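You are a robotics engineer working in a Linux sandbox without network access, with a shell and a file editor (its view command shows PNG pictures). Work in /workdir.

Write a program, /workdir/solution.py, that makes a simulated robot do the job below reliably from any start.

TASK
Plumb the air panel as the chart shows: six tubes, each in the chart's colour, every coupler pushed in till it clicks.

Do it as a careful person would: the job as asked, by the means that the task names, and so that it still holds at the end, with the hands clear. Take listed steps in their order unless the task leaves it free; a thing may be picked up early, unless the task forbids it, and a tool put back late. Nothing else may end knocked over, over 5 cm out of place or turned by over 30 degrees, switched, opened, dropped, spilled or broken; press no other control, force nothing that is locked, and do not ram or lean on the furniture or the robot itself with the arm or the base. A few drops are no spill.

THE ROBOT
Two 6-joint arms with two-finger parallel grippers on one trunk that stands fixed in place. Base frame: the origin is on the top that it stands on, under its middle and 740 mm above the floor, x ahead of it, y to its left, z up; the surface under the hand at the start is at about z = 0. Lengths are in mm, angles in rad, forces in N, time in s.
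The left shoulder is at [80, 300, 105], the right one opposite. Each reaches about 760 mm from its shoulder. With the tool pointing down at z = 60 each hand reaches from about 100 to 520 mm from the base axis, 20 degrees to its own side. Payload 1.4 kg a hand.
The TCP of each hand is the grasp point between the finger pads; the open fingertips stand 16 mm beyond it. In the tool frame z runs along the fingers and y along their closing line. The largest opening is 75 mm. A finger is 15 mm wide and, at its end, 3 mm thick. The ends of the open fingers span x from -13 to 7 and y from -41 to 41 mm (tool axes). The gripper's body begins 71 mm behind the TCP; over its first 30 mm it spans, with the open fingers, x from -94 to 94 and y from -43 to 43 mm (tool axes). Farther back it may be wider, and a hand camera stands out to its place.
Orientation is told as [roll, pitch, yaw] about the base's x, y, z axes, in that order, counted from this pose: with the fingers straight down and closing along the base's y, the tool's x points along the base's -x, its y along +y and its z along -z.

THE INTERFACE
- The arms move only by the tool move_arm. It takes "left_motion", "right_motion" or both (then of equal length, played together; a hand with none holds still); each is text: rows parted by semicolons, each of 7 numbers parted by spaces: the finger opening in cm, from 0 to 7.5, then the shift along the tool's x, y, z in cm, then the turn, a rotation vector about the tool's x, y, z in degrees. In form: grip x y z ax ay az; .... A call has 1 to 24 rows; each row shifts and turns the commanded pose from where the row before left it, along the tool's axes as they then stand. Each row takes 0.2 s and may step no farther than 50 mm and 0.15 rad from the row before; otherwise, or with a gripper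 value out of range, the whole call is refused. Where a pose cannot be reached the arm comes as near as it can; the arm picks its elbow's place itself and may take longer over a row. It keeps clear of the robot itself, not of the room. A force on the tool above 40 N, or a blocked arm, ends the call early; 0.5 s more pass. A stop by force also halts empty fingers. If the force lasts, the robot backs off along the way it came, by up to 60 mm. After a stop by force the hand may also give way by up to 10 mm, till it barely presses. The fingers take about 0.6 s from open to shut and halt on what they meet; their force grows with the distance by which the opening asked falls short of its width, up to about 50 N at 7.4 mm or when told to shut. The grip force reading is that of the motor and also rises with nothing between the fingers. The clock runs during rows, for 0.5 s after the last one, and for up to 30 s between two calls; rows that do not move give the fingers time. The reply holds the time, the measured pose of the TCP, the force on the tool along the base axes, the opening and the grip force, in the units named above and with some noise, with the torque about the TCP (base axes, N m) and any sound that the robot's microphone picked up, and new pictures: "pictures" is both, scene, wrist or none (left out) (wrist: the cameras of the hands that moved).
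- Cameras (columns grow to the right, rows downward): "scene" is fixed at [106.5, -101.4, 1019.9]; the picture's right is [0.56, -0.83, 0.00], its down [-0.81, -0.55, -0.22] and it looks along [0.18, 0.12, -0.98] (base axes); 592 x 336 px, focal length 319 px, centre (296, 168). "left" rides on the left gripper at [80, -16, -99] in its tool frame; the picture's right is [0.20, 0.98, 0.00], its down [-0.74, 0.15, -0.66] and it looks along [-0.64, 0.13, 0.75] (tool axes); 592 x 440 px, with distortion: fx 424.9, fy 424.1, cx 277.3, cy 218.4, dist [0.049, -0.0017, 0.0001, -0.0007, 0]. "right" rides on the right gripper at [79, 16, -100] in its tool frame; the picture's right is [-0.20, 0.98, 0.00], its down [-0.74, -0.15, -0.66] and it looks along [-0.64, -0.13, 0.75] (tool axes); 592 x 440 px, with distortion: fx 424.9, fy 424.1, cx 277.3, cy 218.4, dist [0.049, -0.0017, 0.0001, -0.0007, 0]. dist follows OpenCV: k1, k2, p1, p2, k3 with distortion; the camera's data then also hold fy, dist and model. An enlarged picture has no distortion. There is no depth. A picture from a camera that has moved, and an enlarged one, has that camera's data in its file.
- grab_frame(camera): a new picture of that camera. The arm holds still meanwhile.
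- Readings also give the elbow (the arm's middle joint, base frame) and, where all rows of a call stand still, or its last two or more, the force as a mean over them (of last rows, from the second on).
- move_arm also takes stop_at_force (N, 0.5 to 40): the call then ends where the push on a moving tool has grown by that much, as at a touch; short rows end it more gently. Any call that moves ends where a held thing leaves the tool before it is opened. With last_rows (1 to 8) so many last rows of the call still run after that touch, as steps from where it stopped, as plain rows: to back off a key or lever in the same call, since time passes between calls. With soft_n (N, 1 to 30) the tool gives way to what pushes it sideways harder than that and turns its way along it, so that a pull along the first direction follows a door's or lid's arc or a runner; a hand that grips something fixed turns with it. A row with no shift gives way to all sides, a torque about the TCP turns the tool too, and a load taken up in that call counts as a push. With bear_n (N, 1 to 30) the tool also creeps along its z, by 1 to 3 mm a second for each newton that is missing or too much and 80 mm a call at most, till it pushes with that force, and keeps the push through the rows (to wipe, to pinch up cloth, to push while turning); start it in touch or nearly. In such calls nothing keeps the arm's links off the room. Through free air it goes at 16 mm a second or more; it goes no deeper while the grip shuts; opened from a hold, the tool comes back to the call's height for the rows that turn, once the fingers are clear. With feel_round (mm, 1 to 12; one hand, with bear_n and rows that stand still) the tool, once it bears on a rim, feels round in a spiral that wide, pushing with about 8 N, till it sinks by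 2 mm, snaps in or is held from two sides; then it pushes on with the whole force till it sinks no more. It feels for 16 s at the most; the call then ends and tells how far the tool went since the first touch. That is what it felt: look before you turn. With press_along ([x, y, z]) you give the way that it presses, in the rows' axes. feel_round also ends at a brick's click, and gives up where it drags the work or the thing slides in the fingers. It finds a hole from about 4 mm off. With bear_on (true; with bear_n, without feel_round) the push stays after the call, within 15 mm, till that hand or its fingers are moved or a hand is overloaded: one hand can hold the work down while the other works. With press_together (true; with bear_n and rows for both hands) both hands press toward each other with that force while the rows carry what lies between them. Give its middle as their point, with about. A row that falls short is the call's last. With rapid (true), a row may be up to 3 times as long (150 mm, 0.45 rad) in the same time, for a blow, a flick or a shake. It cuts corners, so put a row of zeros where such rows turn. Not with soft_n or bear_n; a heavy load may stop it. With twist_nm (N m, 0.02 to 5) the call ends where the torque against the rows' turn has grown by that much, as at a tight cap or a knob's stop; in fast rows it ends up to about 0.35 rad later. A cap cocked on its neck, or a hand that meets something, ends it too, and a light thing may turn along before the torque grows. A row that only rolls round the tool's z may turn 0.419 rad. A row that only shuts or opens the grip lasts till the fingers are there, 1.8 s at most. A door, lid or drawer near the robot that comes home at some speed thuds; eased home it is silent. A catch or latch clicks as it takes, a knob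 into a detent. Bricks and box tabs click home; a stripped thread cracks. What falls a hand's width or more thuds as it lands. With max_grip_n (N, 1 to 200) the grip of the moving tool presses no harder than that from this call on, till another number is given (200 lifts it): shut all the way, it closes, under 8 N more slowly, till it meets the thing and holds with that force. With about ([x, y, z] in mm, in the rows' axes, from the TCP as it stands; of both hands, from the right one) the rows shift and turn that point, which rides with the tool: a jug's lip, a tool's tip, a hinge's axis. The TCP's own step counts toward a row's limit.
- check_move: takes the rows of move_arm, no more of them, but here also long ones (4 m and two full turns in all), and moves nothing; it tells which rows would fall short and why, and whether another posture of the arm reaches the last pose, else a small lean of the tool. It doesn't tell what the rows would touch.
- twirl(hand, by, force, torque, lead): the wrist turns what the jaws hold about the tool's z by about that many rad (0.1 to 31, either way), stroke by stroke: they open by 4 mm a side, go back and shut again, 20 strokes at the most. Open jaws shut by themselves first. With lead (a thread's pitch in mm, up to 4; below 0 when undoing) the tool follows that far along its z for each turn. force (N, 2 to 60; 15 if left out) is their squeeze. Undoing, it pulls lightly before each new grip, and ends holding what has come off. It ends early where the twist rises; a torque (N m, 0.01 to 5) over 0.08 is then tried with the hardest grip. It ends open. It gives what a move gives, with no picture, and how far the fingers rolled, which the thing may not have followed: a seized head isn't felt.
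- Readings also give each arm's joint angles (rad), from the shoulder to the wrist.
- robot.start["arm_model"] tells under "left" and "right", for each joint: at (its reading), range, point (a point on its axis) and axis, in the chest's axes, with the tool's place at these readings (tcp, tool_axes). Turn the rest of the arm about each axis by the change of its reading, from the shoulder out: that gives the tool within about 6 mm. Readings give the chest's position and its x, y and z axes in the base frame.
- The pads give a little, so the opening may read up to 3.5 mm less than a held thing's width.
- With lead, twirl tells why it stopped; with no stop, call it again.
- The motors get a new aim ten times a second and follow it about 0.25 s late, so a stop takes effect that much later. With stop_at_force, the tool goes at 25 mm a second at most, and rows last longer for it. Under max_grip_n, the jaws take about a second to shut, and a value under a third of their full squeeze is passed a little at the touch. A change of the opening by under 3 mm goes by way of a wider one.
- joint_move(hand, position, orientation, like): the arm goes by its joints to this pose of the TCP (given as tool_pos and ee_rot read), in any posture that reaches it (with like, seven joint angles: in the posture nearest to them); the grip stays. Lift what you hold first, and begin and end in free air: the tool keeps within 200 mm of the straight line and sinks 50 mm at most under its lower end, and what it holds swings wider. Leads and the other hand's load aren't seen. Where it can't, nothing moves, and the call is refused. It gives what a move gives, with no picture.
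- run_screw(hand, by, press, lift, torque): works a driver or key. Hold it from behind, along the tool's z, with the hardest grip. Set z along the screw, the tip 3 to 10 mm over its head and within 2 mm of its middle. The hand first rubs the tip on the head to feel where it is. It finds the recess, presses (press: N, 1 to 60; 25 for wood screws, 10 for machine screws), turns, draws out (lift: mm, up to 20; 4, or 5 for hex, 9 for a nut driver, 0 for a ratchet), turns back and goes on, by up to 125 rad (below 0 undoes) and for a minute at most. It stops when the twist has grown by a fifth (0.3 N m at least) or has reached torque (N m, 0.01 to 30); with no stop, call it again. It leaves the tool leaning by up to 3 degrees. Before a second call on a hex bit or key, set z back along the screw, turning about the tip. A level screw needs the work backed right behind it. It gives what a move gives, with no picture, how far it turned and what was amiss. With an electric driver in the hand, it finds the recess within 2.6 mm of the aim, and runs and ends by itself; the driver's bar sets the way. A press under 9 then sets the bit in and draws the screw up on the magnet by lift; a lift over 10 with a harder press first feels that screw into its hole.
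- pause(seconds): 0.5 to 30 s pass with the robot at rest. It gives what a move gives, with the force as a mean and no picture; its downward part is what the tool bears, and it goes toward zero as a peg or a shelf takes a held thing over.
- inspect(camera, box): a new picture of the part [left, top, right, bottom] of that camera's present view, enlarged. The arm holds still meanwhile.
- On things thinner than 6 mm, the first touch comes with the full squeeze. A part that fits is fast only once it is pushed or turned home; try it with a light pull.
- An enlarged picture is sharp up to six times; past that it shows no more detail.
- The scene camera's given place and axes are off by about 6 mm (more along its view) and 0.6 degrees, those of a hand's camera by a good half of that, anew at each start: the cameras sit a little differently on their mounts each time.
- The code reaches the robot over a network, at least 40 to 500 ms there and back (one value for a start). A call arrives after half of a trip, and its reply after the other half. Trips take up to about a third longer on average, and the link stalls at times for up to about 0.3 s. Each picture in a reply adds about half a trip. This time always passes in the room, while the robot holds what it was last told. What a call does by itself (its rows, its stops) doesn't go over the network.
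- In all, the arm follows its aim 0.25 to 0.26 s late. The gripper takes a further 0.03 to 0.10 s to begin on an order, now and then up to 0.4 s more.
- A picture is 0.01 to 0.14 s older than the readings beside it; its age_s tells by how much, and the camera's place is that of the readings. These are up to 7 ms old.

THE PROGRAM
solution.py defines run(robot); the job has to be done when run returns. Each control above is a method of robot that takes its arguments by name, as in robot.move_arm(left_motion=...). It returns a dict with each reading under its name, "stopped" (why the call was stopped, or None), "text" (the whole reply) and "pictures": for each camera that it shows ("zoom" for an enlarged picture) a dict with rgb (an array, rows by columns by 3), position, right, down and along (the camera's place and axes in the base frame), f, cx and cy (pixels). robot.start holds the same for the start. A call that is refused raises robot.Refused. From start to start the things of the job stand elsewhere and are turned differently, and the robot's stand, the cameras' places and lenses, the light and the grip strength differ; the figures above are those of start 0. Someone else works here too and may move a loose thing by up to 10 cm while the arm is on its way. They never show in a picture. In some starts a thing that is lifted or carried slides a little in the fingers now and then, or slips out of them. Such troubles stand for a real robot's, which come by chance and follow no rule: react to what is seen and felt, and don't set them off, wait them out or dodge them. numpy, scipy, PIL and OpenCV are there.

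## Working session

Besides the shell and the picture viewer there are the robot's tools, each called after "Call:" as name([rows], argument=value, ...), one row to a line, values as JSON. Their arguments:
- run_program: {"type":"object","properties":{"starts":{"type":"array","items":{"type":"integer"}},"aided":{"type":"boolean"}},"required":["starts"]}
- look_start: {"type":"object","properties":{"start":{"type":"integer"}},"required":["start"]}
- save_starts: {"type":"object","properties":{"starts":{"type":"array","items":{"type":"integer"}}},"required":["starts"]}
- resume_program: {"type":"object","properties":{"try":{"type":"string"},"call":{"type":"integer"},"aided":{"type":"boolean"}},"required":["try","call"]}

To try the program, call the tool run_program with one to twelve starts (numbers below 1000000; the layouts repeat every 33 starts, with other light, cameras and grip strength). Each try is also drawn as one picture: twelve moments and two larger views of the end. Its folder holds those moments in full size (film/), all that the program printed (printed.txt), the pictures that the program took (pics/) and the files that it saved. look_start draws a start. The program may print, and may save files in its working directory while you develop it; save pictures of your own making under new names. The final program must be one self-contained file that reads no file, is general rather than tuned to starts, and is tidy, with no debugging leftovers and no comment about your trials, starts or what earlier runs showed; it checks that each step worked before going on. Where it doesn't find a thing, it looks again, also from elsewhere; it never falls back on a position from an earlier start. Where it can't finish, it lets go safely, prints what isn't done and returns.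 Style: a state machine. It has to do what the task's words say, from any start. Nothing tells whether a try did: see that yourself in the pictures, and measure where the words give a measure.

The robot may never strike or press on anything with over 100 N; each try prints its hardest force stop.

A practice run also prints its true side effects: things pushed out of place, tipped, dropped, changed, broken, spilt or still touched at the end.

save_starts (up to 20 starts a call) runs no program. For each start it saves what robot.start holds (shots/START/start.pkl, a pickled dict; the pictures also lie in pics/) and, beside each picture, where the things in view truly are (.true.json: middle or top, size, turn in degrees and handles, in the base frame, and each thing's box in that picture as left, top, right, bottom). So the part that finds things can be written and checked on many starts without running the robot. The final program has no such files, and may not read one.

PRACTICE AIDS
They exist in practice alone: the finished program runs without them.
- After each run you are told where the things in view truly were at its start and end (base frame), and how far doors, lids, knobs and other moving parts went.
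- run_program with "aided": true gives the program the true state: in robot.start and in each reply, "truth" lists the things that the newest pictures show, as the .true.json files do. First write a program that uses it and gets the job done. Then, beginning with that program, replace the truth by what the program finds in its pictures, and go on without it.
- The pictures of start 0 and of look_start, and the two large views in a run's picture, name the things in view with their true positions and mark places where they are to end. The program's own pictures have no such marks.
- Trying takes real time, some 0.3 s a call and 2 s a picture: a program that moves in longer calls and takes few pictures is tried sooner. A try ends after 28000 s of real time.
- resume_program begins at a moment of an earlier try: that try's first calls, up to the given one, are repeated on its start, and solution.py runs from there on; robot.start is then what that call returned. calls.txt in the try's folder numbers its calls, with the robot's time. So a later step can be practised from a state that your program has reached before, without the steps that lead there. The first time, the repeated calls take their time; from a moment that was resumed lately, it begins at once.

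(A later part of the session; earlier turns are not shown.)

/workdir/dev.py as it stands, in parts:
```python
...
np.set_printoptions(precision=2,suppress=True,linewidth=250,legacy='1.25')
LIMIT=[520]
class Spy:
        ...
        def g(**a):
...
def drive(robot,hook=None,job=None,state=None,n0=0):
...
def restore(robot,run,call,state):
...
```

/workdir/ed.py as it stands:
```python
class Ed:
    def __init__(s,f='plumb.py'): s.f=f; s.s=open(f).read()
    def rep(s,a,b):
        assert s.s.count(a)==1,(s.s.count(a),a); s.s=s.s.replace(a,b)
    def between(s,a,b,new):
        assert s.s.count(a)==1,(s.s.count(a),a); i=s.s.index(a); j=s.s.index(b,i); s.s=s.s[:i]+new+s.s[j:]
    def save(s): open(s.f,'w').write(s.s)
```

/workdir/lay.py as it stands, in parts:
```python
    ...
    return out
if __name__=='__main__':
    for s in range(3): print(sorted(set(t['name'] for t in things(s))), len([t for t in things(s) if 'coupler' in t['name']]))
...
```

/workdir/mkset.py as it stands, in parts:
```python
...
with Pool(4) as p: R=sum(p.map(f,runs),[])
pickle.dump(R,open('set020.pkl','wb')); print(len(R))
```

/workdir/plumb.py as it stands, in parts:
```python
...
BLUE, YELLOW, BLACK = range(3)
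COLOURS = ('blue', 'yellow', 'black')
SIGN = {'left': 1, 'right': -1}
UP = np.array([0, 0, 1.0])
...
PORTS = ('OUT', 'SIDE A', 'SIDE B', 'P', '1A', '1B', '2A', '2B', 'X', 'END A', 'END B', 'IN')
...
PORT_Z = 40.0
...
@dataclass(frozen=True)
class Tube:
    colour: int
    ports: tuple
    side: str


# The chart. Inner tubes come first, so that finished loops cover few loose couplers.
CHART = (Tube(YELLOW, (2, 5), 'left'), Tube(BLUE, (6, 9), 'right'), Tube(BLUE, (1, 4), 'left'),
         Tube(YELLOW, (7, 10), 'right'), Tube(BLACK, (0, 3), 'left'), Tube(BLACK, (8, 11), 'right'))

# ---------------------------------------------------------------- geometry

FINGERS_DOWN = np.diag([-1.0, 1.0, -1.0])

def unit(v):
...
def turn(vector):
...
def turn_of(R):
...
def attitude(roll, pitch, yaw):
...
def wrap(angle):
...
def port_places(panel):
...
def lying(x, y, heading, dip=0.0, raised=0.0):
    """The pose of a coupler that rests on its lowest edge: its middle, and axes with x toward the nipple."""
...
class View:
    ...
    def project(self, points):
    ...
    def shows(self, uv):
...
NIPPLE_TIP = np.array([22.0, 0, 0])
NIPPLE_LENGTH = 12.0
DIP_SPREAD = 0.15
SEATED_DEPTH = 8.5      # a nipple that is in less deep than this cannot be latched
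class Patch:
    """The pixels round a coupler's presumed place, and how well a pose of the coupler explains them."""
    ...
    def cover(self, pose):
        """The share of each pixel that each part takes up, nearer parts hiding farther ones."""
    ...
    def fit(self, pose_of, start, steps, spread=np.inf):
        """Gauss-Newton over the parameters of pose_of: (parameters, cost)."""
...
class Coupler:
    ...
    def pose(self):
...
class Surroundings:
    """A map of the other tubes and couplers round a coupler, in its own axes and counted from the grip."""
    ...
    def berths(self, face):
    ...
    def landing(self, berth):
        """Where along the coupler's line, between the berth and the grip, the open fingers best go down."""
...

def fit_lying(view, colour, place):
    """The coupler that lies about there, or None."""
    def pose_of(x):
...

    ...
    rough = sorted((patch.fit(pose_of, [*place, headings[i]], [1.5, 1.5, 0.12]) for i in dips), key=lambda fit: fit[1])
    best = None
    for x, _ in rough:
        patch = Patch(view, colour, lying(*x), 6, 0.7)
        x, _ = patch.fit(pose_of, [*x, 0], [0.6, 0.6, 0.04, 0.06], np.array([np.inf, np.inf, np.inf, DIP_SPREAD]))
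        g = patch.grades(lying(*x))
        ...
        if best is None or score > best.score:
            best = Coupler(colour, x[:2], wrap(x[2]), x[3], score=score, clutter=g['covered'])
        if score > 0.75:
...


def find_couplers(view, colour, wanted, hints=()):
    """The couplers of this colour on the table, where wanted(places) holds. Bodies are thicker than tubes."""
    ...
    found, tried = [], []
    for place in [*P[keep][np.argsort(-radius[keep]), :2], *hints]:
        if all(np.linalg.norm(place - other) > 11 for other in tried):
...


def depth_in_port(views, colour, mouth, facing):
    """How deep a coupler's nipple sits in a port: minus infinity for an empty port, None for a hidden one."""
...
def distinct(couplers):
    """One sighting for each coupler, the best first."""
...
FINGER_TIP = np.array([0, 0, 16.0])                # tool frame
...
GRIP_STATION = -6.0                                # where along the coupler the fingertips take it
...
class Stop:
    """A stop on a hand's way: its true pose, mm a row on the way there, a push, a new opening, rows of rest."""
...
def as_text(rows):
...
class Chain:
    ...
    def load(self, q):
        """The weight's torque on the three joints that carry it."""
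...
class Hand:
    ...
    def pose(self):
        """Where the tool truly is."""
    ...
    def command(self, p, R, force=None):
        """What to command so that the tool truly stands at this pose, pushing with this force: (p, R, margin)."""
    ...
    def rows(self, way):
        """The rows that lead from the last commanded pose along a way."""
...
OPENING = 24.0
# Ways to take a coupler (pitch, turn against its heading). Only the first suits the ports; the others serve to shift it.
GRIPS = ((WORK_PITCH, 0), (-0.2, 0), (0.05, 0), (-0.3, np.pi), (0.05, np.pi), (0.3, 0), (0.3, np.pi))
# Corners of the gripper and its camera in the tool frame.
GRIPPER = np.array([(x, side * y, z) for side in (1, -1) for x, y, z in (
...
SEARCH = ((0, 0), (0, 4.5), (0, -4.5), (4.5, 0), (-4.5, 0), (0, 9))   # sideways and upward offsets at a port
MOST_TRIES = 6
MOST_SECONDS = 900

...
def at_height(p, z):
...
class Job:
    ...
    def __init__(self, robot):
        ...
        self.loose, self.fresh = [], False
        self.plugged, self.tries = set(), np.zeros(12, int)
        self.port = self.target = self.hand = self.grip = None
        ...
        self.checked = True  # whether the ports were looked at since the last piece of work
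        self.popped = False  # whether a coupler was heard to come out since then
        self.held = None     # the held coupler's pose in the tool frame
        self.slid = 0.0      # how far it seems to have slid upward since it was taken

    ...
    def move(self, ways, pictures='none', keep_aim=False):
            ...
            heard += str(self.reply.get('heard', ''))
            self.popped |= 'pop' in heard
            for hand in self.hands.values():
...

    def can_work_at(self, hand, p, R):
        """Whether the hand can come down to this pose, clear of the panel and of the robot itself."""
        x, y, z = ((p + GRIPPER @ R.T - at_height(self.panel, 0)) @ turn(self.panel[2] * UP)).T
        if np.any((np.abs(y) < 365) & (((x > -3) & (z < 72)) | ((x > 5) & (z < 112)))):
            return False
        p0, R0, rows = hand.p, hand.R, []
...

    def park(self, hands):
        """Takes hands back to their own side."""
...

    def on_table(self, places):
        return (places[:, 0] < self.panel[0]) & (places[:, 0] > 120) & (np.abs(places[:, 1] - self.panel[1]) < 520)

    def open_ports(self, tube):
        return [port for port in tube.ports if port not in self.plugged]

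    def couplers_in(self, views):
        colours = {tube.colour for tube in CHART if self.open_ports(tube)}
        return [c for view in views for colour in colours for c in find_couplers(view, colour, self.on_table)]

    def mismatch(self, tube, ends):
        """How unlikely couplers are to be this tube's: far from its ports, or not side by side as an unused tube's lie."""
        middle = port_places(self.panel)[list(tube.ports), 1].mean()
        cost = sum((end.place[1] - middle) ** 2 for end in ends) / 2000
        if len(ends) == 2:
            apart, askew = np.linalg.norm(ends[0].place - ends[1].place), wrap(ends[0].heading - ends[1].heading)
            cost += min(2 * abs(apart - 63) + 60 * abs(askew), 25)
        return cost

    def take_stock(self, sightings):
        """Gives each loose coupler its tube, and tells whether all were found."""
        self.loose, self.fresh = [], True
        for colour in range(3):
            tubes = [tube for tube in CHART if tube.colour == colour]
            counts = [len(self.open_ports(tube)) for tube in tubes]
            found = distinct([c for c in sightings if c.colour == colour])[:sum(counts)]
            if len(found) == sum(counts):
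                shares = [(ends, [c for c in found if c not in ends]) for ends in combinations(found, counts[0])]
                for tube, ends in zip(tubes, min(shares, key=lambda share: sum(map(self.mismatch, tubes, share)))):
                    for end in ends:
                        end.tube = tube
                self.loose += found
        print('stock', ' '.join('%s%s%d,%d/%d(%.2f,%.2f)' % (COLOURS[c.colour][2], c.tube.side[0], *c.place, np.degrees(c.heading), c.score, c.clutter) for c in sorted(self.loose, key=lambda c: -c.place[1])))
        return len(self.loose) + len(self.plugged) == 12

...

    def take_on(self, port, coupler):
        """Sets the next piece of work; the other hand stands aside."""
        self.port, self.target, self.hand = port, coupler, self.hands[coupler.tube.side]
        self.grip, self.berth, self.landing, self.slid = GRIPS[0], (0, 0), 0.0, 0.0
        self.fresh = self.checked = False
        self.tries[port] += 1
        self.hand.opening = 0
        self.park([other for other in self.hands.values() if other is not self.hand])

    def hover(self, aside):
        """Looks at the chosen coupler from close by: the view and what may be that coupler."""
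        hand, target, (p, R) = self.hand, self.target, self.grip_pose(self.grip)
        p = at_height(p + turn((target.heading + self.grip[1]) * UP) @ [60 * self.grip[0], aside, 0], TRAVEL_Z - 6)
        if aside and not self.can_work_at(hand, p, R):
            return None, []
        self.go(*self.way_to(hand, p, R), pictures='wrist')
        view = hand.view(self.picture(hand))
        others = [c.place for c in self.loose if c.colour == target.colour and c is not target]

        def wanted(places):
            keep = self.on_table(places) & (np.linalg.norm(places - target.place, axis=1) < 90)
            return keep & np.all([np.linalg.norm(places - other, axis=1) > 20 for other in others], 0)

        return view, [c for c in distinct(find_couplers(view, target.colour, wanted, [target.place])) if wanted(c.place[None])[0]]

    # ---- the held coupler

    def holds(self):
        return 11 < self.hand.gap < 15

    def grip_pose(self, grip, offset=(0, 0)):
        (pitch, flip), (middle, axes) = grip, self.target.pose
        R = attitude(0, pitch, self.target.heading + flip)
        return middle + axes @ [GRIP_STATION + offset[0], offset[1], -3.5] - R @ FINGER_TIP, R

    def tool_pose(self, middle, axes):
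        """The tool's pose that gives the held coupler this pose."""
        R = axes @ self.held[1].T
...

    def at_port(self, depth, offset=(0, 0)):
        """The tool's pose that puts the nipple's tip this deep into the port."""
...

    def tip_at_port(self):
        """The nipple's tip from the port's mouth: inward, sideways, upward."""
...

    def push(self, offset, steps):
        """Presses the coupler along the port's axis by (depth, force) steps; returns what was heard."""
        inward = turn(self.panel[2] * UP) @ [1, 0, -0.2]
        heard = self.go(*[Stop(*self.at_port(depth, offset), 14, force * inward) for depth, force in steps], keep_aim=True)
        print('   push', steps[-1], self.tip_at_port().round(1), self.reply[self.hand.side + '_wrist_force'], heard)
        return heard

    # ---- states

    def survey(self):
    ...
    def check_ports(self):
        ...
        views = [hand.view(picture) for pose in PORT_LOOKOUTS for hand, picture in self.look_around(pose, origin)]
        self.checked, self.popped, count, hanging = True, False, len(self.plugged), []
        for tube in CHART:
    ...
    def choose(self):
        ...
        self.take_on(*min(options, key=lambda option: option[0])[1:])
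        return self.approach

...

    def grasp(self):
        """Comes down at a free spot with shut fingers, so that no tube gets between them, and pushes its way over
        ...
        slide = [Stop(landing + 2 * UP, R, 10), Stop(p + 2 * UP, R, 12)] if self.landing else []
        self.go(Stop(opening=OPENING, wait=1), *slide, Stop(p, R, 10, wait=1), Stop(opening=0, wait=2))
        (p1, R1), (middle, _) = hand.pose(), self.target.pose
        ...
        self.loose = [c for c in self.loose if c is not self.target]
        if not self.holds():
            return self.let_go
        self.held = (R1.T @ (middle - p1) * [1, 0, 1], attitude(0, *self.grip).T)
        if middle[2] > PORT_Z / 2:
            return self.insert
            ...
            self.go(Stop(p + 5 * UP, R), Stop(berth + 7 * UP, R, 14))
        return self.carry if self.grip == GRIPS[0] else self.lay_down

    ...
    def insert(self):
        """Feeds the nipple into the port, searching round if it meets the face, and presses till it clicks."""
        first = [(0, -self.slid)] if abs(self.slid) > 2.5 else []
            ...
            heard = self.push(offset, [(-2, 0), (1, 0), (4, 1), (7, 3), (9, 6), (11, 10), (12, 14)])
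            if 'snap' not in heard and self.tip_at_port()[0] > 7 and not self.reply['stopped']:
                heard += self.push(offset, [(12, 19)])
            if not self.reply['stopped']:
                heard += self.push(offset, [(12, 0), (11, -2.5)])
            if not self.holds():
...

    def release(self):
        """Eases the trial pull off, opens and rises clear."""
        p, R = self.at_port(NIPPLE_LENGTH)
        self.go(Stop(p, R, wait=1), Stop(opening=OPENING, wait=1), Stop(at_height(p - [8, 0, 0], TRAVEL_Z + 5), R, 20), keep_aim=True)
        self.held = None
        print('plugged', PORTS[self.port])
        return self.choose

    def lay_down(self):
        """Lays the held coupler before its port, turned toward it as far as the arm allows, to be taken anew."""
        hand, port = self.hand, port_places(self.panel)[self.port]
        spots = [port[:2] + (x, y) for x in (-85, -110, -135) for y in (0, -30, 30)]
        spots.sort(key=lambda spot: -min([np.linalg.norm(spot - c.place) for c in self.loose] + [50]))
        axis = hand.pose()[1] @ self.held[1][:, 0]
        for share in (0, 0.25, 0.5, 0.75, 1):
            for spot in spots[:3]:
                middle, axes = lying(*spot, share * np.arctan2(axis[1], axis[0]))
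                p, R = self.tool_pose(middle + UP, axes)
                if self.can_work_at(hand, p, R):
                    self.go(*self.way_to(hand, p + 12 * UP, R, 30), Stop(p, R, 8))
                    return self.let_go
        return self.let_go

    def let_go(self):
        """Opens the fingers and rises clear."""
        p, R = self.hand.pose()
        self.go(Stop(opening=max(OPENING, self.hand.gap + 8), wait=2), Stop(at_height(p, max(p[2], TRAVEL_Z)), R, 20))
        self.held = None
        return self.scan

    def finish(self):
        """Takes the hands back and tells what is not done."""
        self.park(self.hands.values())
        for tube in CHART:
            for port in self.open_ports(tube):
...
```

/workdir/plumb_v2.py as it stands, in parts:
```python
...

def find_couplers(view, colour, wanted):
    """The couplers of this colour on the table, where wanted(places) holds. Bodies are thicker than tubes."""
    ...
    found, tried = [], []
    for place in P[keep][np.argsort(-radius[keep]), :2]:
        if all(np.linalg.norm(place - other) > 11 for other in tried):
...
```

```bash
cd /workdir && cat > evaldip.py <<'E'
import pickle,numpy as np,plumb,sys
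from plumb import *
np.set_printoptions(precision=1,suppress=True,linewidth=200)
R=pickle.load(open('set020.pkl','rb'))
for sp in map(float,sys.argv[1:]):
    plumb.DIP_SPREAD=sp; rows=[]
    for run,n,s,side,v,panel,plugged,T in R:
        if s!='approach': continue
        y0=round((panel[1])/10)*10
        for t in T:
            col=COLOURS.index(t['name'].split()[0]); c=np.array(t['centre'])
            guess=panel[:2]+turn(panel[2]*UP)[:2,:2]@(c[:2]-[445,panel[1]-3])
            uv=v.project(np.r_[guess,7][None])[0]
            if not(150<uv[0]<430 and 20<uv[1]<200): continue
            f=[x for x in find_couplers(v,col,lambda P:np.linalg.norm(P-guess,axis=1)<22,[guess]) if np.linalg.norm(x.place-guess)<22]
            if not f: print('  miss',run,n,t['name'],c,t['tilt']); continue
            f=max(f,key=lambda c:c.score)
            rows.append((90-t['tilt'],np.degrees(f.dip),f.score,np.degrees(wrap(f.heading-np.radians(t['yaw']+90))),c[2],col))
            if sp==float(sys.argv[1]) and (abs(rows[-1][0])>4 or abs(rows[-1][1])>6): print(run,n,np.array(rows[-1]),'%.2f'%f.score)
    r=np.array(rows); lv=abs(r[:,0])<=2
    print(sp,len(r),'level: dip mean %.1f sd %.1f'%(r[lv,1].mean(),r[lv,1].std()),[ '%.1f'%r[lv&(r[:,5]==k),1].mean() for k in range(3)],'tilted err',(r[~lv,1]-r[~lv,0]).std(),'score',r[:,2].mean())
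E
python3 evaldip.py 0.15 0.05
```

```text
020_start33 78 [ 0.  -6.8  1.  -4.2  7.   2. ] 0.96
020_start37 50 [ 0.  -7.4  0.8 -7.2  7.   2. ] 0.77
020_start37 109 [ 0.  -7.2  0.9 -2.8  7.   2. ] 0.93
020_start37 121 [ 0.  -6.2  0.9  1.2  7.   2. ] 0.91
020_start38 82 [ 0.  -9.6  0.9 -6.2  7.   2. ] 0.92
020_start40 19 [7.  7.5 1.  2.8 9.  1. ] 1.00
020_start40 21 [7.  4.  0.9 1.7 9.  1. ] 0.93
020_start40 30 [6.  1.9 1.  2.2 8.  1. ] 0.97
020_start40 80 [ 0.  -7.   0.9 -1.2  7.   2. ] 0.92
020_start42 71 [ 0.  -7.9  0.9 -5.6  7.   2. ] 0.93
020_start42 90 [ 0.  -6.9  0.9 -3.9  7.   2. ] 0.91
020_start42 101 [ 0.  -6.2  0.9  0.1  7.   2. ] 0.91
  miss 020_start47 72 black coupler [326. 285.   7.] 90
020_start47 92 [ 0.  -6.8  0.9  3.3  7.   2. ] 0.94
020_start50 51 [ 0.  -6.   0.7  2.4  7.   2. ] 0.70
020_start50 51 [   0.    -7.4    0.3 -173.7    7.     0. ] 0.31
  miss 020_start50 53 blue coupler [337. 144.   7.] 90
020_start50 55 [   0.    -6.2    0.5 -175.8    7.     0. ] 0.46
020_start50 68 [  0.  -14.1   0.8 -19.4   7.    2. ] 0.80
020_start50 68 [ 0.  -8.1  0.8 -2.   7.   2. ] 0.83
020_start50 102 [9.  5.  0.9 4.3 8.  1. ] 0.87
020_start50 104 [ 9.  -3.9  0.8  6.7  8.   1. ] 0.83
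020_start50 106 [9.  6.1 0.9 2.2 8.  1. ] 0.93
020_start50 156 [ 0.  -6.5  0.9 -0.8  7.   2. ] 0.90
020_start50 156 [ 0.  -6.   0.9  2.6  7.   2. ] 0.92
020_start51 78 [ 0.  -6.2  0.9  0.1  7.   2. ] 0.93
020_start51 83 [ 0.  -6.7  1.  -0.2  7.   2. ] 0.96
020_start51 92 [12.  -4.5  0.7 -6.7  9.   2. ] 0.66
  miss 020_start55 20 blue coupler [369. -46.   7.] 90
020_start55 77 [ 5.   4.   1.  -0.2  8.   1. ] 0.96
020_start55 103 [ 0.  -6.1  0.9 -2.6  7.   2. ] 0.93
020_start60 41 [12.   9.8  0.9 -4.8  9.   0. ] 0.92
020_start60 72 [ 9.   7.   1.  -5.2  9.   0. ] 0.95
020_start60 93 [   9.   -13.9    0.3 -175.3    9.     0. ] 0.26
020_start60 111 [ 0.  -6.4  1.  -0.1  7.   2. ] 0.97
020_start60 145 [   9.   -14.     0.5 -174.3    9.     0. ] 0.50
020_start60 159 [57.  23.3  1.  84.9 19.   1. ] 0.97
020_start60 161 [ 35.    9.2   0.8 105.9  14.    1. ] 0.80
020_start60 175 [   0.    10.1    0.9 -179.     8.     1. ] 0.88
020_start60 177 [ -13.    -8.8    1.  -160.6   11.     1. ] 0.97
020_start60 179 [   0.     6.6    1.  -178.3    8.     1. ] 0.98
020_start60 186 [   0.     8.1    1.  -176.1    8.     1. ] 0.98
020_start60 190 [   0.     6.3    1.  -177.6    8.     1. ] 0.97
020_start60 193 [  -9.   -11.4    1.  -154.2   10.     1. ] 0.99
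020_start60 200 [  1.  -19.7   0.6  21.2   8.    1. ] 0.60
020_start60 212 [ -11.    -8.1    1.  -161.2   11.     1. ] 0.98
020_start60 218 [ -16.    -8.3    1.  -132.7   11.     1. ] 1.00
020_start62 101 [  4.  -12.2   0.6  -0.1   8.    2. ] 0.55
020_start62 130 [  4.  -15.8   0.6  -6.    8.    2. ] 0.57
  miss 020_start62 130 black coupler [318. 145.   7.] 90
020_start62 132 [ 4.  -6.9  0.7  1.7  8.   2. ] 0.66
020_start62 147 [  3.  -12.1   0.6   2.5   8.    2. ] 0.61
020_start62 147 [ 0.  -7.9  0.7  4.5  7.   2. ] 0.68
020_start62 155 [  3.   -9.9   0.5 -20.5   8.    2. ] 0.55
020_start62 155 [  0.   -9.9   0.5 -40.5   7.    2. ] 0.55
020_start62 157 [  3.   -8.8   0.6 -16.1   8.    2. ] 0.55
020_start62 157 [  0.   -8.8   0.6 -36.1   7.    2. ] 0.55
020_start62 172 [ 6.  -7.3  0.7 -0.2  8.   2. ] 0.70
020_start63 104 [  9.    1.3   0.5 -49.    8.    2. ] 0.48
020_start63 132 [  9.    0.    0.5 -44.3   8.    2. ] 0.50
020_start63 139 [  9.    0.1   0.5 -43.    8.    2. ] 0.50
020_start63 144 [ 9.  20.4  0.6  1.8  8.   2. ] 0.62
  miss 020_start63 144 black coupler [322. 104.   7.] 90
020_start63 146 [ 9.  13.1  0.6 -0.6  8.   2. ] 0.56
020_start63 150 [ 9.  15.3  0.6 -1.5  8.   2. ] 0.60
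020_start63 150 [  0.  -11.4   0.4 -60.4   7.    2. ] 0.42
  miss 020_start63 152 black coupler [322. 104.   7.] 90
020_start63 154 [  9.   19.8   0.4 -83.8   8.    2. ] 0.35
020_start63 156 [ 9.   0.5  0.4 28.2  8.   2. ] 0.44
020_start63 156 [   0.     7.2    0.4 -124.3    7.     2. ] 0.37
020_start63 163 [  9.    0.1   0.5 -41.1   8.    2. ] 0.51
020_start63 172 [  6.   -5.8   0.6 -30.1   8.    2. ] 0.63
020_start63 172 [ -1.  -12.2   0.5  18.8   7.    2. ] 0.55
020_start63 174 [  6.  -12.4   0.5  47.5   8.    2. ] 0.51
020_start63 191 [ 3.  -8.9  0.6  4.8  7.   2. ] 0.64
020_start63 193 [ 3.  -7.5  0.8  0.7  7.   2. ] 0.84
0.15 325 level: dip mean -0.7 sd 3.4 ['0.3', '0.3', '-3.8'] tilted err 8.70683788020619 score 0.8352141841012432
  miss 020_start47 72 black coupler [326. 285.   7.] 90
  miss 020_start50 53 blue coupler [337. 144.   7.] 90
  miss 020_start55 20 blue coupler [369. -46.   7.] 90
  miss 020_start62 130 black coupler [318. 145.   7.] 90
  miss 020_start63 144 black coupler [322. 104.   7.] 90
  miss 020_start63 152 black coupler [322. 104.   7.] 90
0.05 325 level: dip mean -0.2 sd 1.9 ['0.4', '0.3', '-1.9'] tilted err 8.179369419298013 score 0.8329459517658664
```

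```bash
cd /workdir && cat > evalfit.py <<'E'
import pickle,numpy as np,plumb,sys,time
from plumb import *
from multiprocessing import Pool
np.set_printoptions(precision=1,suppress=True,linewidth=200)
R=pickle.load(open('set020.pkl','rb'))
cases=[]
for i,(run,n,s,side,v,panel,plugged,T) in enumerate(R):
    if run=='020_start60' and n>150: continue
    for t in T:
        c=np.array(t['centre']); guess=panel[:2]+turn(panel[2]*UP)[:2,:2]@(c[:2]-[445,panel[1]-5])
        uv=v.project(np.r_[guess,7][None])
        if not(40<uv[0,0]<550 and 20<uv[0,1]<330) or not v.shows(uv)[0]: continue
        crowded=min([np.linalg.norm(c-u['centre']) for u in T if u is not t]+[99])<45 or abs(t['tilt']-90)>2
        if crowded or (s=='approach' and 150<uv[0,0]<430) or i%7==0: cases.append((i,t,guess,crowded))
def one(case):
    i,t,guess,crowded=case; run,n,s,side,v,panel,plugged,T=R[i]; col=COLOURS.index(t['name'].split()[0])
    f=[x for x in distinct(find_couplers(v,col,lambda P:np.linalg.norm(P-guess,axis=1)<30,[guess] if s=='approach' else [])) if np.linalg.norm(x.place-guess)<18]
    if not f: return None
    f=max(f,key=lambda c:c.score-np.linalg.norm(c.place-guess)/100)
    return [*(f.place-guess),np.degrees(wrap(f.heading-panel[2]-np.radians(t['yaw']+90))),np.degrees(f.dip)-(90-t['tilt']),f.score,col,crowded,s=='approach',90-t['tilt']]
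def test(label,show=False):
    t0=time.time()
    with Pool(2) as p: res=p.map(one,cases,8)
    ok=[k for k,r in enumerate(res) if r]; r=np.array([res[k] for k in ok],float); runs=np.array([R[cases[k][0]][0] for k in ok])
    for run in set(runs): m=runs==run; r[m,:2]-=np.median(r[m&(r[:,4]>.8),:2],0)
    bad=(np.hypot(r[:,0],r[:,1])>6.5)|(abs(r[:,2])>12); a=r[:,7]>0; g=~bad&a
    print(label,'n',len(cases),'miss',len(cases)-len(ok),'bad',[int((bad&(r[:,5]==k)).sum()) for k in range(3)],'bad&score>.6',(bad&(r[:,4]>.6)).sum(),'flips',(abs(r[:,2])>120).sum(),'rms xy,h',r[g,:3].std(0),
      'dip lvl',np.array([[r[g&(r[:,5]==k)&(abs(r[:,8])<3),3].mean(),r[g&(r[:,5]==k)&(abs(r[:,8])<3),3].std()] for k in range(3)]).ravel(),'tilted',np.array([r[g&(r[:,8]>3),3].mean(),r[g&(r[:,8]>3),3].std()]),'%.0fs'%(time.time()-t0),flush=True)
    if show:
        for k,row,b in zip(ok,r,bad):
            if b: print('  ',R[cases[k][0]][:4],row[:4],'%.2f'%row[4],COLOURS[int(row[5])])
if __name__=='__main__': test('base',len(sys.argv)>1)
E
cat > a_.py <<'E'
from evalfit import *
test('base')
def mk(out,nip,col):
    def misfit(self, pose):
        nipple, body, collar, stub = self.cover(pose)
        weight = self.seen * (1 - 0.6 * self.other)
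        def soft(r): return r*np.where(r<0,out,1)
        if self.colour == YELLOW: return soft(body + stub + nipple - self.own) * weight
        painted = body + stub + collar * (self.own*col[0]+col[1]) * (self.colour == BLACK)
        return np.r_[soft(painted - self.own) * weight, nip*(nipple - self.warm) * self.seen]
    return misfit
for a in [(0.6,1,(1,0)),(1,2,(1,0)),(0.6,1.5,(1,0)),(1,1,(0,0)),(1,1,(0,.4)),(0.6,1.5,(0,.4))]:
    Patch.misfit=mk(*a); test(str(a))
E
OMP_NUM_THREADS=1 python3 a_.py
```

```text
base n 434 miss 36 bad [9, 4, 34] bad&score>.6 15 flips 12 rms xy,h [1.8 1.7 2. ] dip lvl [ 0.4  0.8  0.1  1.3 -3.4  3.6] tilted [-2.2  7.3] 38s
(0.6, 1, (1, 0)) n 434 miss 35 bad [6, 6, 21] bad&score>.6 14 flips 8 rms xy,h [1.5 1.5 1.8] dip lvl [ 0.9  0.8  0.8  0.7 -0.4  1.9] tilted [-2.   3.5] 43s
(1, 2, (1, 0)) n 434 miss 38 bad [6, 4, 27] bad&score>.6 14 flips 8 rms xy,h [1.6 1.6 1.8] dip lvl [ 0.8  1.5  0.1  1.3 -1.6  1.8] tilted [-1.4  4.2] 40s
(0.6, 1.5, (1, 0)) n 434 miss 39 bad [8, 6, 22] bad&score>.6 13 flips 11 rms xy,h [1.5 1.5 2. ] dip lvl [1.4 1.4 0.8 0.7 0.1 1.2] tilted [-1.1  2.4] 36s
(1, 1, (0, 0)) n 434 miss 34 bad [9, 4, 36] bad&score>.6 14 flips 15 rms xy,h [1.6 1.6 1.6] dip lvl [ 0.4  0.8  0.1  1.3 -1.5  2.1] tilted [-3.1  5.5] 41s
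(1, 1, (0, 0.4)) n 434 miss 36 bad [9, 4, 32] bad&score>.6 14 flips 11 rms xy,h [1.7 1.7 1.8] dip lvl [ 0.4  0.8  0.1  1.3 -2.9  2.9] tilted [-2.4  6.2] 35s
(0.6, 1.5, (0, 0.4)) n 434 miss 38 bad [8, 6, 22] bad&score>.6 11 flips 10 rms xy,h [1.5 1.5 2.1] dip lvl [1.4 1.4 0.8 0.7 0.4 1. ] tilted [-0.9  2.4] 37s
```

```bash
cd /workdir && python3 - <<'E'
from ed import Ed
e=Ed()
e.between('''        nipple, body, collar, stub = self.cover(pose)
        weight''','''    def fit(self''','''        """Paint that the coupler leaves unexplained counts less than paint that is missing: it may be a neighbour's."""
        nipple, body, collar, stub = self.cover(pose)
        painted = body + stub + nipple * (self.colour == YELLOW) + 0.4 * collar * (self.colour == BLACK)
        missing = (painted - self.own) * self.seen * (1 - 0.6 * self.other)
        missing = np.maximum(missing, OUT * missing)
        return missing if self.colour == YELLOW else np.r_[missing, NIP * (nipple - self.warm) * self.seen]

''')
e.rep("DIP_SPREAD = 0.15\n","DIP_SPREAD = 0.15\nOUT, NIP = 0.6, 1.3\n")
e.save()
E
cat > a_.py <<'E'
from evalfit import *
plumb.OUT,plumb.NIP=.45,1.2; test('.45,1.2')
plumb.OUT,plumb.NIP=.35,1.0; test('.35,1')
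plumb.OUT,plumb.NIP=.55,1.3; test('.55,1.3',True)
E
OMP_NUM_THREADS=1 python3 a_.py
```

```text
.45,1.2 n 434 miss 40 bad [6, 5, 22] bad&score>.6 10 flips 8 rms xy,h [1.5 1.5 2. ] dip lvl [1.5 1.  1.4 0.9 0.7 1. ] tilted [-0.8  1.9] 35s
.35,1 n 434 miss 36 bad [10, 4, 25] bad&score>.6 11 flips 10 rms xy,h [1.5 1.4 2.1] dip lvl [1.6 0.9 1.9 1.  0.9 1. ] tilted [-0.7  2.2] 38s
.55,1.3 n 434 miss 39 bad [6, 6, 23] bad&score>.6 12 flips 7 rms xy,h [1.4 1.5 1.9] dip lvl [1.4 1.1 1.  0.7 0.4 0.9] tilted [-1.1  2.3] 41s
   ('020_start38', 57, 'approach', 'right') [   2.5   -1.2 -102.1  -11. ] 0.69 blue
   ('020_start40', 30, 'approach', 'left') [  2.8  -7.4 -40.2   8.8] 0.84 yellow
   ('020_start47', 124, 'approach', 'right') [-5.7 -3.2  0.4  1.3] 0.65 yellow
   ('020_start47', 135, 'scan', 'right') [-9.8  0.   0.9  2.9] 0.96 yellow
   ('020_start47', 135, 'scan', 'right') [-8.1  0.4 -0.1  3.6] 1.04 yellow
   ('020_start50', 55, 'approach', 'left') [  -6.6   -0.7 -177.5   -7.3] 0.47 blue
   ('020_start50', 102, 'approach', 'right') [ 6.7 -0.7  8.5 -9. ] 0.84 yellow
   ('020_start51', 103, 'approach', 'right') [-8.8 -4.1  5.4  8.5] 0.46 yellow
   ('020_start60', 93, 'approach', 'right') [   0.3    5.4 -174.2  -24.4] 0.26 blue
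   ('020_start60', 93, 'approach', 'right') [ -0.9   6.  176.3  -9.8] 0.18 blue
   ('020_start60', 95, 'approach', 'right') [  -1.5    6.5 -177.8  -10. ] 0.10 blue
   ('020_start60', 109, 'approach', 'left') [-5.3  4.  -4.2  0.9] 0.90 black
   ('020_start60', 145, 'approach', 'right') [  -2.8    6.6 -172.   -27.1] 0.60 blue
   ('020_start62', 155, 'approach', 'left') [ -0.4   2.1 -55.1  -2.8] 0.59 black
   ('020_start63', 104, 'approach', 'left') [ -5.4 -21.2 -53.5 -10.2] 0.47 black
   ('020_start63', 104, 'approach', 'left') [  5.8   0.3 -74.5  -1.2] 0.47 black
   ('020_start63', 106, 'approach', 'left') [ -8.6 -22.7  19.4  -8.9] 0.72 black
   ('020_start63', 108, 'scan', 'left') [  0.8  -1.3 -68.  -10.9] 0.44 black
   ('020_start63', 132, 'approach', 'left') [ -7.5 -21.6 -50.7 -11.7] 0.47 black
   ('020_start63', 132, 'approach', 'left') [  3.7  -0.2 -71.7  -2.7] 0.47 black
   ('020_start63', 134, 'approach', 'left') [ -9.5 -22.4  18.8  -7.8] 0.69 black
   ('020_start63', 139, 'approach', 'left') [ -6.9 -21.3 -50.2 -12.1] 0.46 black
   ('020_start63', 139, 'approach', 'left') [  4.2   0.1 -71.2  -3.1] 0.46 black
   ('020_start63', 144, 'approach', 'left') [ -6.9  -8.2 -69.6 -13.5] 0.44 black
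   ('020_start63', 150, 'approach', 'left') [ -6.    0.8 108.1   0. ] 0.09 black
   ('020_start63', 154, 'approach', 'left') [ 0.7 -3.7 15.3 -1.7] 0.48 black
   ('020_start63', 156, 'approach', 'left') [  -0.    -8.  -126.4   -7.3] 0.47 black
   ('020_start63', 158, 'approach', 'left') [ -8.  -21.1  19.   -8.3] 0.76 black
   ('020_start63', 163, 'approach', 'left') [ -7.6 -20.8 -48.8 -12.3] 0.47 black
   ('020_start63', 163, 'approach', 'left') [  3.6   0.7 -69.8  -3.3] 0.47 black
   ('020_start63', 168, 'scan', 'left') [-15.   -8.8  10.8   2.1] 0.62 black
   ('020_start63', 172, 'approach', 'left') [ -3.   -8.7 -30.1 -11.2] 0.63 black
   ('020_start63', 172, 'approach', 'left') [ -6.4  -5.9  -4.2 -12.4] 0.27 black
   ('020_start63', 174, 'approach', 'left') [-10.2 -22.4  36.4  -6. ] 0.46 black
   ('020_start63', 189, 'approach', 'left') [  -1.7   -6.1 -131.    -3. ] -0.05 black
```

```bash
cd /workdir && python3 - <<'E'
from ed import Ed
e=Ed()
e.rep("DIP_SPREAD = 0.15\nOUT, NIP = 0.6, 1.3\n","")
e.rep("OUT * missing","0.5 * missing"); e.rep("NIP * (nipple","1.25 * (nipple")
e.rep("np.array([np.inf, np.inf, np.inf, DIP_SPREAD])","np.r_[[np.inf] * 3, 0.15]")
# hints carry their heading
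e.between('def fit_lying(','    best = None','''def fit_lying(view, colour, place, presumed=()):
    """The coupler that lies about there, or None. Presumed headings are tried first."""
    def pose_of(x):
        return lying(*x)

    patch = Patch(view, colour, lying(*place, 0), 28, 1.8)
    headings = np.linspace(-np.pi, np.pi, 24, endpoint=False)
    costs = np.array([np.sum(patch.misfit(lying(*place, heading)) ** 2) for heading in headings])
    dips = [i for i in np.argsort(costs) if costs[i] <= min(costs[i - 1], costs[(i + 1) % 24])][:3]
    rough = sorted((patch.fit(pose_of, [*place, headings[i]], [1.5, 1.5, 0.12]) for i in dips), key=lambda fit: fit[1])
'''.replace('dips','lows'))
e.rep("    for x, _ in rough:\n","    for x in [(*place, heading) for heading in presumed] + [x for x, _ in rough]:\n")
e.rep("best = Coupler(colour, x[:2], wrap(x[2]), x[3], score=score, clutter=g['covered'])","best = Coupler(colour, x[:2], wrap(x[2]), np.clip(x[3], -0.1, 0.4), score=score, clutter=g['covered'])")
e.rep("def find_couplers(view, colour, wanted, hints=()):","def find_couplers(view, colour, wanted):")
e.rep("for place in [*P[keep][np.argsort(-radius[keep]), :2], *hints]:","for place in P[keep][np.argsort(-radius[keep]), :2]:")
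e.rep('''class Tube:
    colour: int
    ports: tuple
    side: str
''','''class Tube:
    colour: int
    ports: tuple
    side: str
    layer: int      # counted from the panel's middle outward
''')
e.between("# The chart.","\n\n# ------",'''CHART = (Tube(YELLOW, (2, 5), 'left', 0), Tube(BLUE, (6, 9), 'right', 0), Tube(BLUE, (1, 4), 'left', 1),
         Tube(YELLOW, (7, 10), 'right', 1), Tube(BLACK, (0, 3), 'left', 2), Tube(BLACK, (8, 11), 'right', 2))
''')
e.between("# Ways to take a coupler","# Corners",'''# Ways to take a coupler: (pitch, turn against its heading). Shutting jaws bring a slightly turned coupler into line.
WORK_GRIPS = tuple((pitch, slant) for pitch in (WORK_PITCH, -0.6) for slant in (0, 0.4, -0.4))
SHIFT_GRIPS = ((-0.2, 0), (0.05, 0), (-0.3, np.pi), (0.05, np.pi), (0.3, 0), (0.3, np.pi))     # these suit no port
''')
e.rep("MOST_TRIES = 6\nMOST_SECONDS = 900","MOST_TRIES = 9\nMOST_SECONDS = 1200")
e.rep("np.zeros(12, int)","np.zeros(12)")
e.rep("        self.popped = False  # whether a coupler was heard to come out since then\n","        self.doubt = False   # whether something happened since then that calls for a look at them\n")
e.rep("self.popped |= 'pop' in heard","self.doubt |= 'pop' in heard")
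e.rep('''        if np.any((np.abs(y) < 365) & (((x > -3) & (z < 72)) | ((x > 5) & (z < 112)))):
''','''        if z[GRIPPER[:, 2] < 0].min() < 16 or np.any((np.abs(y) < 365) & (((x > -3) & (z < 72)) | ((x > 5) & (z < 112)))):
''')
e.rep('''clear of the panel and of the robot itself."""''','''clear of the table, the panel and the robot itself."""''')
e.between("    def on_table(self","    def mismatch",'''    def on_table(self, places):
        x, y = ((places - self.panel[:2]) @ turn(self.panel[2] * UP)[:2, :2]).T
        return (x < -8) & (x > -330) & (np.abs(y) < 520)

    def open_ports(self, tube):
        return [port for port in tube.ports if port not in self.plugged]

    def is_loose(self, view, coupler):
        """Whether a sighting is of a coupler on the table, and not of a plugged one in the same line of sight."""
        ports = [port for tube in CHART if tube.colour == coupler.colour for port in tube.ports if port in self.plugged]
        plugged = port_places(self.panel)[ports] - [NIPPLE_TIP[0] - NIPPLE_LENGTH, 0, 0]
        misses = np.linalg.norm(np.cross(plugged - view.pos, unit(coupler.pose[0] - view.pos)), axis=1)
        return self.on_table(coupler.place[None])[0] and np.all(misses > 13)

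    def couplers_in(self, views):
        colours = {tube.colour for tube in CHART if self.open_ports(tube)}
        return [c for view in views for colour in colours for c in find_couplers(view, colour, self.on_table)
                if c.score > 0.25 and self.is_loose(view, c)]

''')
e.between("    def take_stock(self","        print('stock'",'''    def take_stock(self, sightings):
        """Gives each loose coupler its tube, and tells whether all were seen well."""
        self.loose, self.fresh = [], True
        for colour in range(3):
            tubes = [tube for tube in CHART if tube.colour == colour]
            first, second = (len(self.open_ports(tube)) for tube in tubes)
            found = distinct([c for c in sightings if c.colour == colour])[:first + second]
            shares = [(ends, [c for c in found if c not in ends])
                      for count in range(max(len(found) - second, 0), first + 1) for ends in combinations(found, count)]
            for tube, ends in zip(tubes, min(shares, key=lambda share: sum(map(self.mismatch, tubes, share)))):
                for end in ends:
                    end.tube = tube
            self.loose += found
''')
e.rep("        return len(self.loose) + len(self.plugged) == 12","        return sum(c.score > 0.55 for c in self.loose) + len(self.plugged) == 12")
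e.between("    def take_on(self","    # ---- the held coupler",'''    def take_on(self, port, coupler):
        """Sets the next piece of work."""
        self.port, self.target, self.berth, self.landing, self.slid = port, coupler, (0, 0), 0.0, 0.0
        self.fresh = self.checked = False
        self.tries[port] += 1

    def pick_grip(self):
        """Sets the best hand and grip for the chosen coupler, and tells whether there is any."""
        hands = sorted(self.hands.values(), key=lambda hand: hand.side != self.target.tube.side)
        for grips in (WORK_GRIPS[:3], WORK_GRIPS[3:], SHIFT_GRIPS):
            for hand, other in (hands, hands[::-1]):
                for grip in grips:
                    if self.within_reach(hand, *self.grip_pose(grip)):
                        self.park([other])
                        if self.can_work_at(hand, *self.grip_pose(grip)):
                            self.hand, self.grip = hand, grip
                            return True
        return False

    def hover(self, aside):
        """Looks at the chosen coupler from close by: the view and what may be that coupler."""
        hand, target, (p, R) = self.hand, self.target, self.grip_pose(self.grip)
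        p = at_height(p + turn((target.heading + self.grip[1]) * UP) @ [60 * self.grip[0], aside, 0], TRAVEL_Z - 6)
        if aside and not self.can_work_at(hand, p, R):
            return None, []
        self.go(*self.way_to(hand, p, R), pictures='wrist')
        view = hand.view(self.picture(hand))
        others = [c.place for c in self.loose if c.colour == target.colour and c is not target]

        def wanted(places):
            keep = self.on_table(places) & (np.linalg.norm(places - target.place, axis=1) < 90)
            return keep & np.all([np.linalg.norm(places - other, axis=1) > 14 for other in others], 0)

        found = find_couplers(view, target.colour, wanted) + [fit_lying(view, target.colour, target.place, [target.heading])]
        return view, [c for c in found if c and wanted(c.place[None])[0] and self.is_loose(view, c)]

''')
e.between("    def can_work_at(self","    def park(",'''    def within_reach(self, hand, p, R):
        """Whether the hand can come down to this pose within its joints' ranges, clear of the table and the panel."""
        x, y, z = ((p + GRIPPER @ R.T - at_height(self.panel, 0)) @ turn(self.panel[2] * UP)).T
        if z[GRIPPER[:, 2] < 0].min() < 16 or np.any((np.abs(y) < 365) & (((x > -3) & (z < 72)) | ((x > 5) & (z < 112)))):
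            return False
        return all(hand.command(point, R)[2] > 0.06 for point in (at_height(p, TRAVEL_Z), p))

    def can_work_at(self, hand, p, R):
        """Whether a pose is within reach and clear of the robot itself too."""
        if not self.within_reach(hand, p, R):
            return False
        p0, R0, rows = hand.p, hand.R, []
        for point in (at_height(p, TRAVEL_Z), p):
            p1, R1, _ = hand.command(point, R)
            rows.append(np.r_[OPENING / 10, R0.T @ (p1 - p0) / 10, np.degrees(turn_of(R0.T @ R1))])
            p0, R0 = p1, R1
        return 'fall short' not in self.robot.check_move(**{hand.side + '_motion': as_text(rows)})['text']

''')
e.between("    def grip_pose(self","    def tool_pose",'''    def grip_pose(self, grip, offset=(0, 0)):
        """The tool's pose that takes the chosen coupler, shifted along and beside it."""
        middle, axes = self.target.pose
        R = axes @ attitude(0, *grip)
        return middle + axes @ [GRIP_STATION, 0, -3.5] + turn(self.target.heading * UP) @ [*offset, 0] - R @ FINGER_TIP, R

''')
e.between("    def at_port(self","    def tip_at_port",'''    def at_port(self, depth, offset=(0, 0), dip=0.0):
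        """The tool's pose that puts the nipple's tip this deep into the port."""
        facing = turn(self.panel[2] * UP)
        axes = facing @ turn([0, dip, 0])
        return self.tool_pose(port_places(self.panel)[self.port] + facing @ [depth, *offset] - axes @ NIPPLE_TIP, axes)

''')
e.rep("def push(self, offset, steps):","def push(self, offset, steps, dip=0.0):")
e.rep("Stop(*self.at_port(depth, offset), 14, force * inward)","Stop(*self.at_port(depth, offset, dip), 14, force * inward)")
e.rep("print('   push', steps[-1],","print('   push', steps[-1] + ((dip,) if dip else ()),")
e.between("        self.checked, self.popped, count","    def grasp(self",'''        self.checked, self.doubt, hanging = True, False, []
        for tube in CHART:
            for port, mouth in zip(tube.ports, port_places(self.panel)[list(tube.ports)]):
                depth = depth_in_port(views, tube.colour, mouth, facing)
                print('   port', PORTS[port], depth and round(depth, 1))
                if depth is not None and depth < SEATED_DEPTH:
                    self.plugged.discard(port)
                if depth is not None and depth > -2 and port not in self.plugged and self.tries[port] < MOST_TRIES:
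                    place = mouth + facing @ ([depth, 0, 0] - NIPPLE_TIP)
                    hanging.append((port, Coupler(tube.colour, place[:2], self.panel[2], raised=PORT_Z - 8, tube=tube)))
        if not hanging:
            return self.scan if len(self.plugged) < 12 else self.finish
        self.take_on(*hanging[0])
        self.hand, self.grip = self.hands[self.target.tube.side], WORK_GRIPS[0]
        self.park([other for other in self.hands.values() if other is not self.hand])
        p, R = self.grip_pose(self.grip)
        self.go(*self.way_to(self.hand, at_height(p, TRAVEL_Z + 10), R))
        return self.grasp

    def choose(self):
        """Picks the next coupler and its port. A begun tube comes first, then the inner ones, so that finished loops
        cover few loose couplers."""
        if self.reply['time'] > MOST_SECONDS:
            return self.finish
        if self.doubt:
            return self.check_ports
        options = []
        for tube in CHART:
            ports, ends = self.open_ports(tube), self.ends_of(tube)
            ys = port_places(self.panel)[ports, 1]
            if len(ends) < len(ports):
                ports = [ports[np.abs(ys - end.place[1]).argmin()] for end in ends]
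            for i, (coupler, port) in enumerate(zip(ends, ports)):
                cost = 7 * tube.layer + 3 * self.tries[port] + 20 * max(max(c.clutter for c in ends) - 0.08, 0) + 8 * len(ys)
                if len(ends) == 2:      # the first end should draw the loop open, but not taut
                    cost += abs((ys[i] - ends[1 - i].place[1]) * (1 - 2 * i) - 180) / 300
                if self.tries[port] < MOST_TRIES:
                    options.append((cost + 4 * (coupler.score < 0.5), port, coupler))
        if options:
            self.take_on(*min(options, key=lambda option: option[0])[1:])
            return self.approach
        return self.finish if self.checked and self.fresh else self.check_ports

    def approach(self):
        """Looks at the coupler again, from the sides if something hides it, until it lies where it is expected."""
        target = self.target
        if not self.pick_grip():
            return self.choose
        for _ in range(4):
            hand = self.hand
            view, found = self.hover(0)
            for aside in (45, -45):
                if all(c.score < 0.6 for c in found):
                    found += self.hover(aside * SIGN[hand.side])[1]
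            if not found:
                break
            seen = max(found, key=lambda c: c.score - np.linalg.norm(c.place - target.place) / 100
                       - abs(wrap(c.heading - target.heading)) / 10)
            shifted = np.linalg.norm(seen.place - target.place) > 15
            turned = abs(wrap(seen.heading - target.heading)) > 0.3
            target.place, target.heading, target.dip = seen.place, seen.heading, seen.dip * (seen.score > 0.55)
            print('   hover', seen.place.round(1), round(np.degrees(seen.heading), 1), round(seen.score, 2), round(seen.clutter, 2), self.grip, 'dip %d' % np.degrees(seen.dip), hand.side[0] if hand.side != target.tube.side else '')
            if shifted and len(self.open_ports(target.tube)) == 2:
                self.tries[self.port] -= 0.9 * (seen.score > 0.7)       # the tube was moved: that is no failed try
                break
            if not self.pick_grip():
                return self.choose
            if not shifted and not turned and hand is self.hand:
                around = Surroundings(view, target, self.tube_height)
                self.berth = next((berth for berth in around.berths(self.panel[0])[:6] if not any(berth)
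                                   or self.can_work_at(hand, *self.grip_pose(self.grip, berth))), (0, 0))
                self.landing = around.landing(self.berth)
                return self.grasp
        return self.scan

''')
e.rep("        self.go(Stop(opening=OPENING, wait=1), *slide,","        flip = np.pi * round(self.grip[1] / np.pi)\n        self.go(Stop(opening=OPENING + 20 * abs(self.grip[1] - flip), wait=1), *slide,")
e.rep("attitude(0, *self.grip).T)","attitude(0, self.grip[0], flip).T)")
e.rep("        return self.carry if self.grip == GRIPS[0] else self.lay_down","        return self.carry if self.grip in WORK_GRIPS and self.within_reach(hand, *self.at_port(-15)) else self.lay_down")
e.between("            if 'snap' not in heard and self.tip_at_port","            if not self.reply['stopped']:\n                heard += self.push(offset, [(12, 0)",'''            for dip in (0, -0.14, 0.12):
                if 'snap' not in heard and self.tip_at_port()[0] > 7 and not self.reply['stopped']:
                    heard += self.push(offset, [(12, 12), (12, 19)], dip)
''')
e.rep("searching round if it meets the face, and presses till it clicks.","searching round if it meets the face, and presses and rocks it till it clicks.")
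e.rep('''            if not self.holds():
                return self.let_go
            if heard.rfind''','''            if not self.holds():
                self.doubt = True
                return self.let_go
            if heard.rfind''')
e.between("    def release(self","    def finish(",'''    def release(self):
        """Eases the trial pull off, opens and rises clear."""
        p, R = self.at_port(NIPPLE_LENGTH)
        self.go(Stop(p, R, wait=1), Stop(opening=OPENING, wait=1), Stop(at_height(p - [8, 0, 0], TRAVEL_Z + 10), R, 20),
                Stop(opening=0, wait=1), keep_aim=True)
        print('plugged', PORTS[self.port])
        self.shake_off()
        return self.choose

    def lay_down(self):
        """Lays the held coupler before its port, turned toward it as far as the arm allows, to be taken anew."""
        hand, port = self.hand, port_places(self.panel)[self.port]
        spots = [port[:2] + (x, y) for x in (-115, -140) for y in (0, -30, 30)]
        spots.sort(key=lambda spot: -min([np.linalg.norm(spot - c.place) for c in self.loose] + [50]))
        axis = hand.pose()[1] @ self.held[1][:, 0]
        for share in (0, 0.25, 0.5, 0.75, 1):
            for spot in [*spots[:3], np.minimum(self.target.place, [port[0] - 90, np.inf])]:
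                middle, axes = lying(*spot, share * np.arctan2(axis[1], axis[0]))
                p, R = self.tool_pose(middle + UP, axes)
                if self.can_work_at(hand, p, R):
                    self.go(*self.way_to(hand, p + 12 * UP, R, 30), Stop(p, R, 8))
                    return self.let_go
        return self.let_go

    def let_go(self):
        """Opens the fingers and rises clear."""
        hand = self.hand
        p, R = hand.pose()
        self.go(Stop(p + UP, R, opening=max(OPENING, hand.gap + 8), wait=2), Stop(at_height(p, max(p[2], TRAVEL_Z + 10)), R, 20),
                Stop(opening=0, wait=1))
        self.shake_off()
        return self.check_ports if self.doubt else self.scan

''')
e.rep('''    # ---- states
''','''    def shake_off(self):
        """Makes sure that the hand is up and its shut fingers are empty; a tube between them drops out as they rise open."""
        hand = self.hand
        for z in (125, 160, 195):
            p, R = hand.pose()
            if hand.gap < 2 and p[2] > TRAVEL_Z - 10:
                return
            print('   shake', hand.gap, p.round())
            upright = turn(turn_of(attitude(0, -0.2, 0) @ R.T) / 3) @ R
            self.go(Stop(p + 3 * UP, R, opening=45, wait=1), Stop(at_height(p, z), upright, 15), Stop(opening=0, wait=1))

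    # ---- states
''')
e.save()
E
grep -n "GRIPS\|popped\|\.held = None\|opening = 0" plumb.py; sed -i 's/^LIMIT=\[520\]/LIMIT=[600]/' dev.py; cat solution.py; python3 -c "import plumb"
```

```text
652:WORK_GRIPS = tuple((pitch, slant) for pitch in (WORK_PITCH, -0.6) for slant in (0, 0.4, -0.4))
653:SHIFT_GRIPS = ((-0.2, 0), (0.05, 0), (-0.3, np.pi), (0.05, np.pi), (0.3, 0), (0.3, np.pi))     # these suit no port
685:        self.held = None     # the held coupler's pose in the tool frame
847:        for grips in (WORK_GRIPS[:3], WORK_GRIPS[3:], SHIFT_GRIPS):
994:        self.hand, self.grip = self.hands[self.target.tube.side], WORK_GRIPS[0]
1079:        return self.carry if self.grip in WORK_GRIPS and self.within_reach(hand, *self.at_port(-15)) else self.lay_down
import sys; sys.path.insert(0,'/workdir')
import dev
def run(robot): dev.drive(robot)
```

```bash
cd /workdir && cat > solution.py <<'E'
import sys; sys.path.insert(0,'/workdir')
import dev,plumb
def run(robot):
    job=dev.restore(robot,'020_start50',109,'insert'); job.doubt=False
    dev.drive(robot,lambda j,n:n in('release','let_go'),job,'insert',109)
E
```

```text
(no output)
```

Call:
resume_program(try="020_start50", call=109, aided=true)

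```text
start 50: the program ran to its end; ended at 211 s after 6 calls; force stops 0; side effects: none; picture: runs/021_start50/film.png
truly, at the start (base frame, mm): black air tube middle [275.0, 234.0, 4.0]; black coupler middle [346.0, 316.0, 7.0], turned -57.0 degrees; black coupler middle [381.0, 263.0, 7.0], turned -59.0 degrees; blue air tube middle [224.0, 144.0, 6.0]; blue coupler middle [313.0, 195.0, 7.0], turned -80.0 degrees; blue coupler middle [337.0, 144.0, 7.0], turned -77.0 degrees; yellow air tube middle [298.0, 69.0, 4.0]; yellow coupler middle [405.0, 91.0, 7.0], turned -95.0 degrees; yellow coupler middle [399.0, 28.0, 7.0], turned -95.0 degrees; blue air tube middle [282.0, -102.0, 4.0]; blue coupler middle [387.0, -71.0, 7.0], turned -90.0 degrees; blue coupler middle [387.0, -135.0, 7.0], turned -90.0 degrees; yellow air tube middle [220.0, -129.0, 6.0]; yellow coupler middle [322.0, -89.0, 7.0], turned -86.0 degrees; yellow coupler middle [326.0, -153.0, 7.0], turned -87.0 degrees; black air tube middle [293.0, -288.0, 4.0]
truly, at the end (base frame, mm): black air tube middle [275.0, 234.0, 4.0]; black coupler middle [346.0, 316.0, 7.0], turned -57.0 degrees; black coupler middle [381.0, 263.0, 7.0], turned -59.0 degrees; blue air tube middle [338.0, 135.0, 21.0]; blue coupler middle [435.0, 220.0, 40.0], turned -90.0 degrees; blue coupler middle [434.0, 50.0, 40.0], turned -90.0 degrees; yellow air tube middle [337.0, 90.0, 23.0]; yellow coupler middle [435.0, 170.0, 40.0], turned -90.0 degrees; yellow coupler middle [435.0, 10.0, 40.0], turned -90.0 degrees; blue air tube middle [343.0, -130.0, 22.0]; blue coupler middle [435.0, -30.0, 40.0], turned -89.0 degrees; blue coupler middle [435.0, -190.0, 40.0], turned -90.0 degrees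; yellow air tube middle [339.0, -147.0, 23.0]; yellow coupler middle [434.0, -70.0, 40.0], turned -90.0 degrees; yellow coupler middle [434.0, -240.0, 39.0], turned -91.0 degrees; black air tube middle [293.0, -288.0, 4.0]
RESULT plugged 8 tries [0 1 1 0 1 1 1 1 0 1 1 0] calls 115 t 210.4 cpu 0
```

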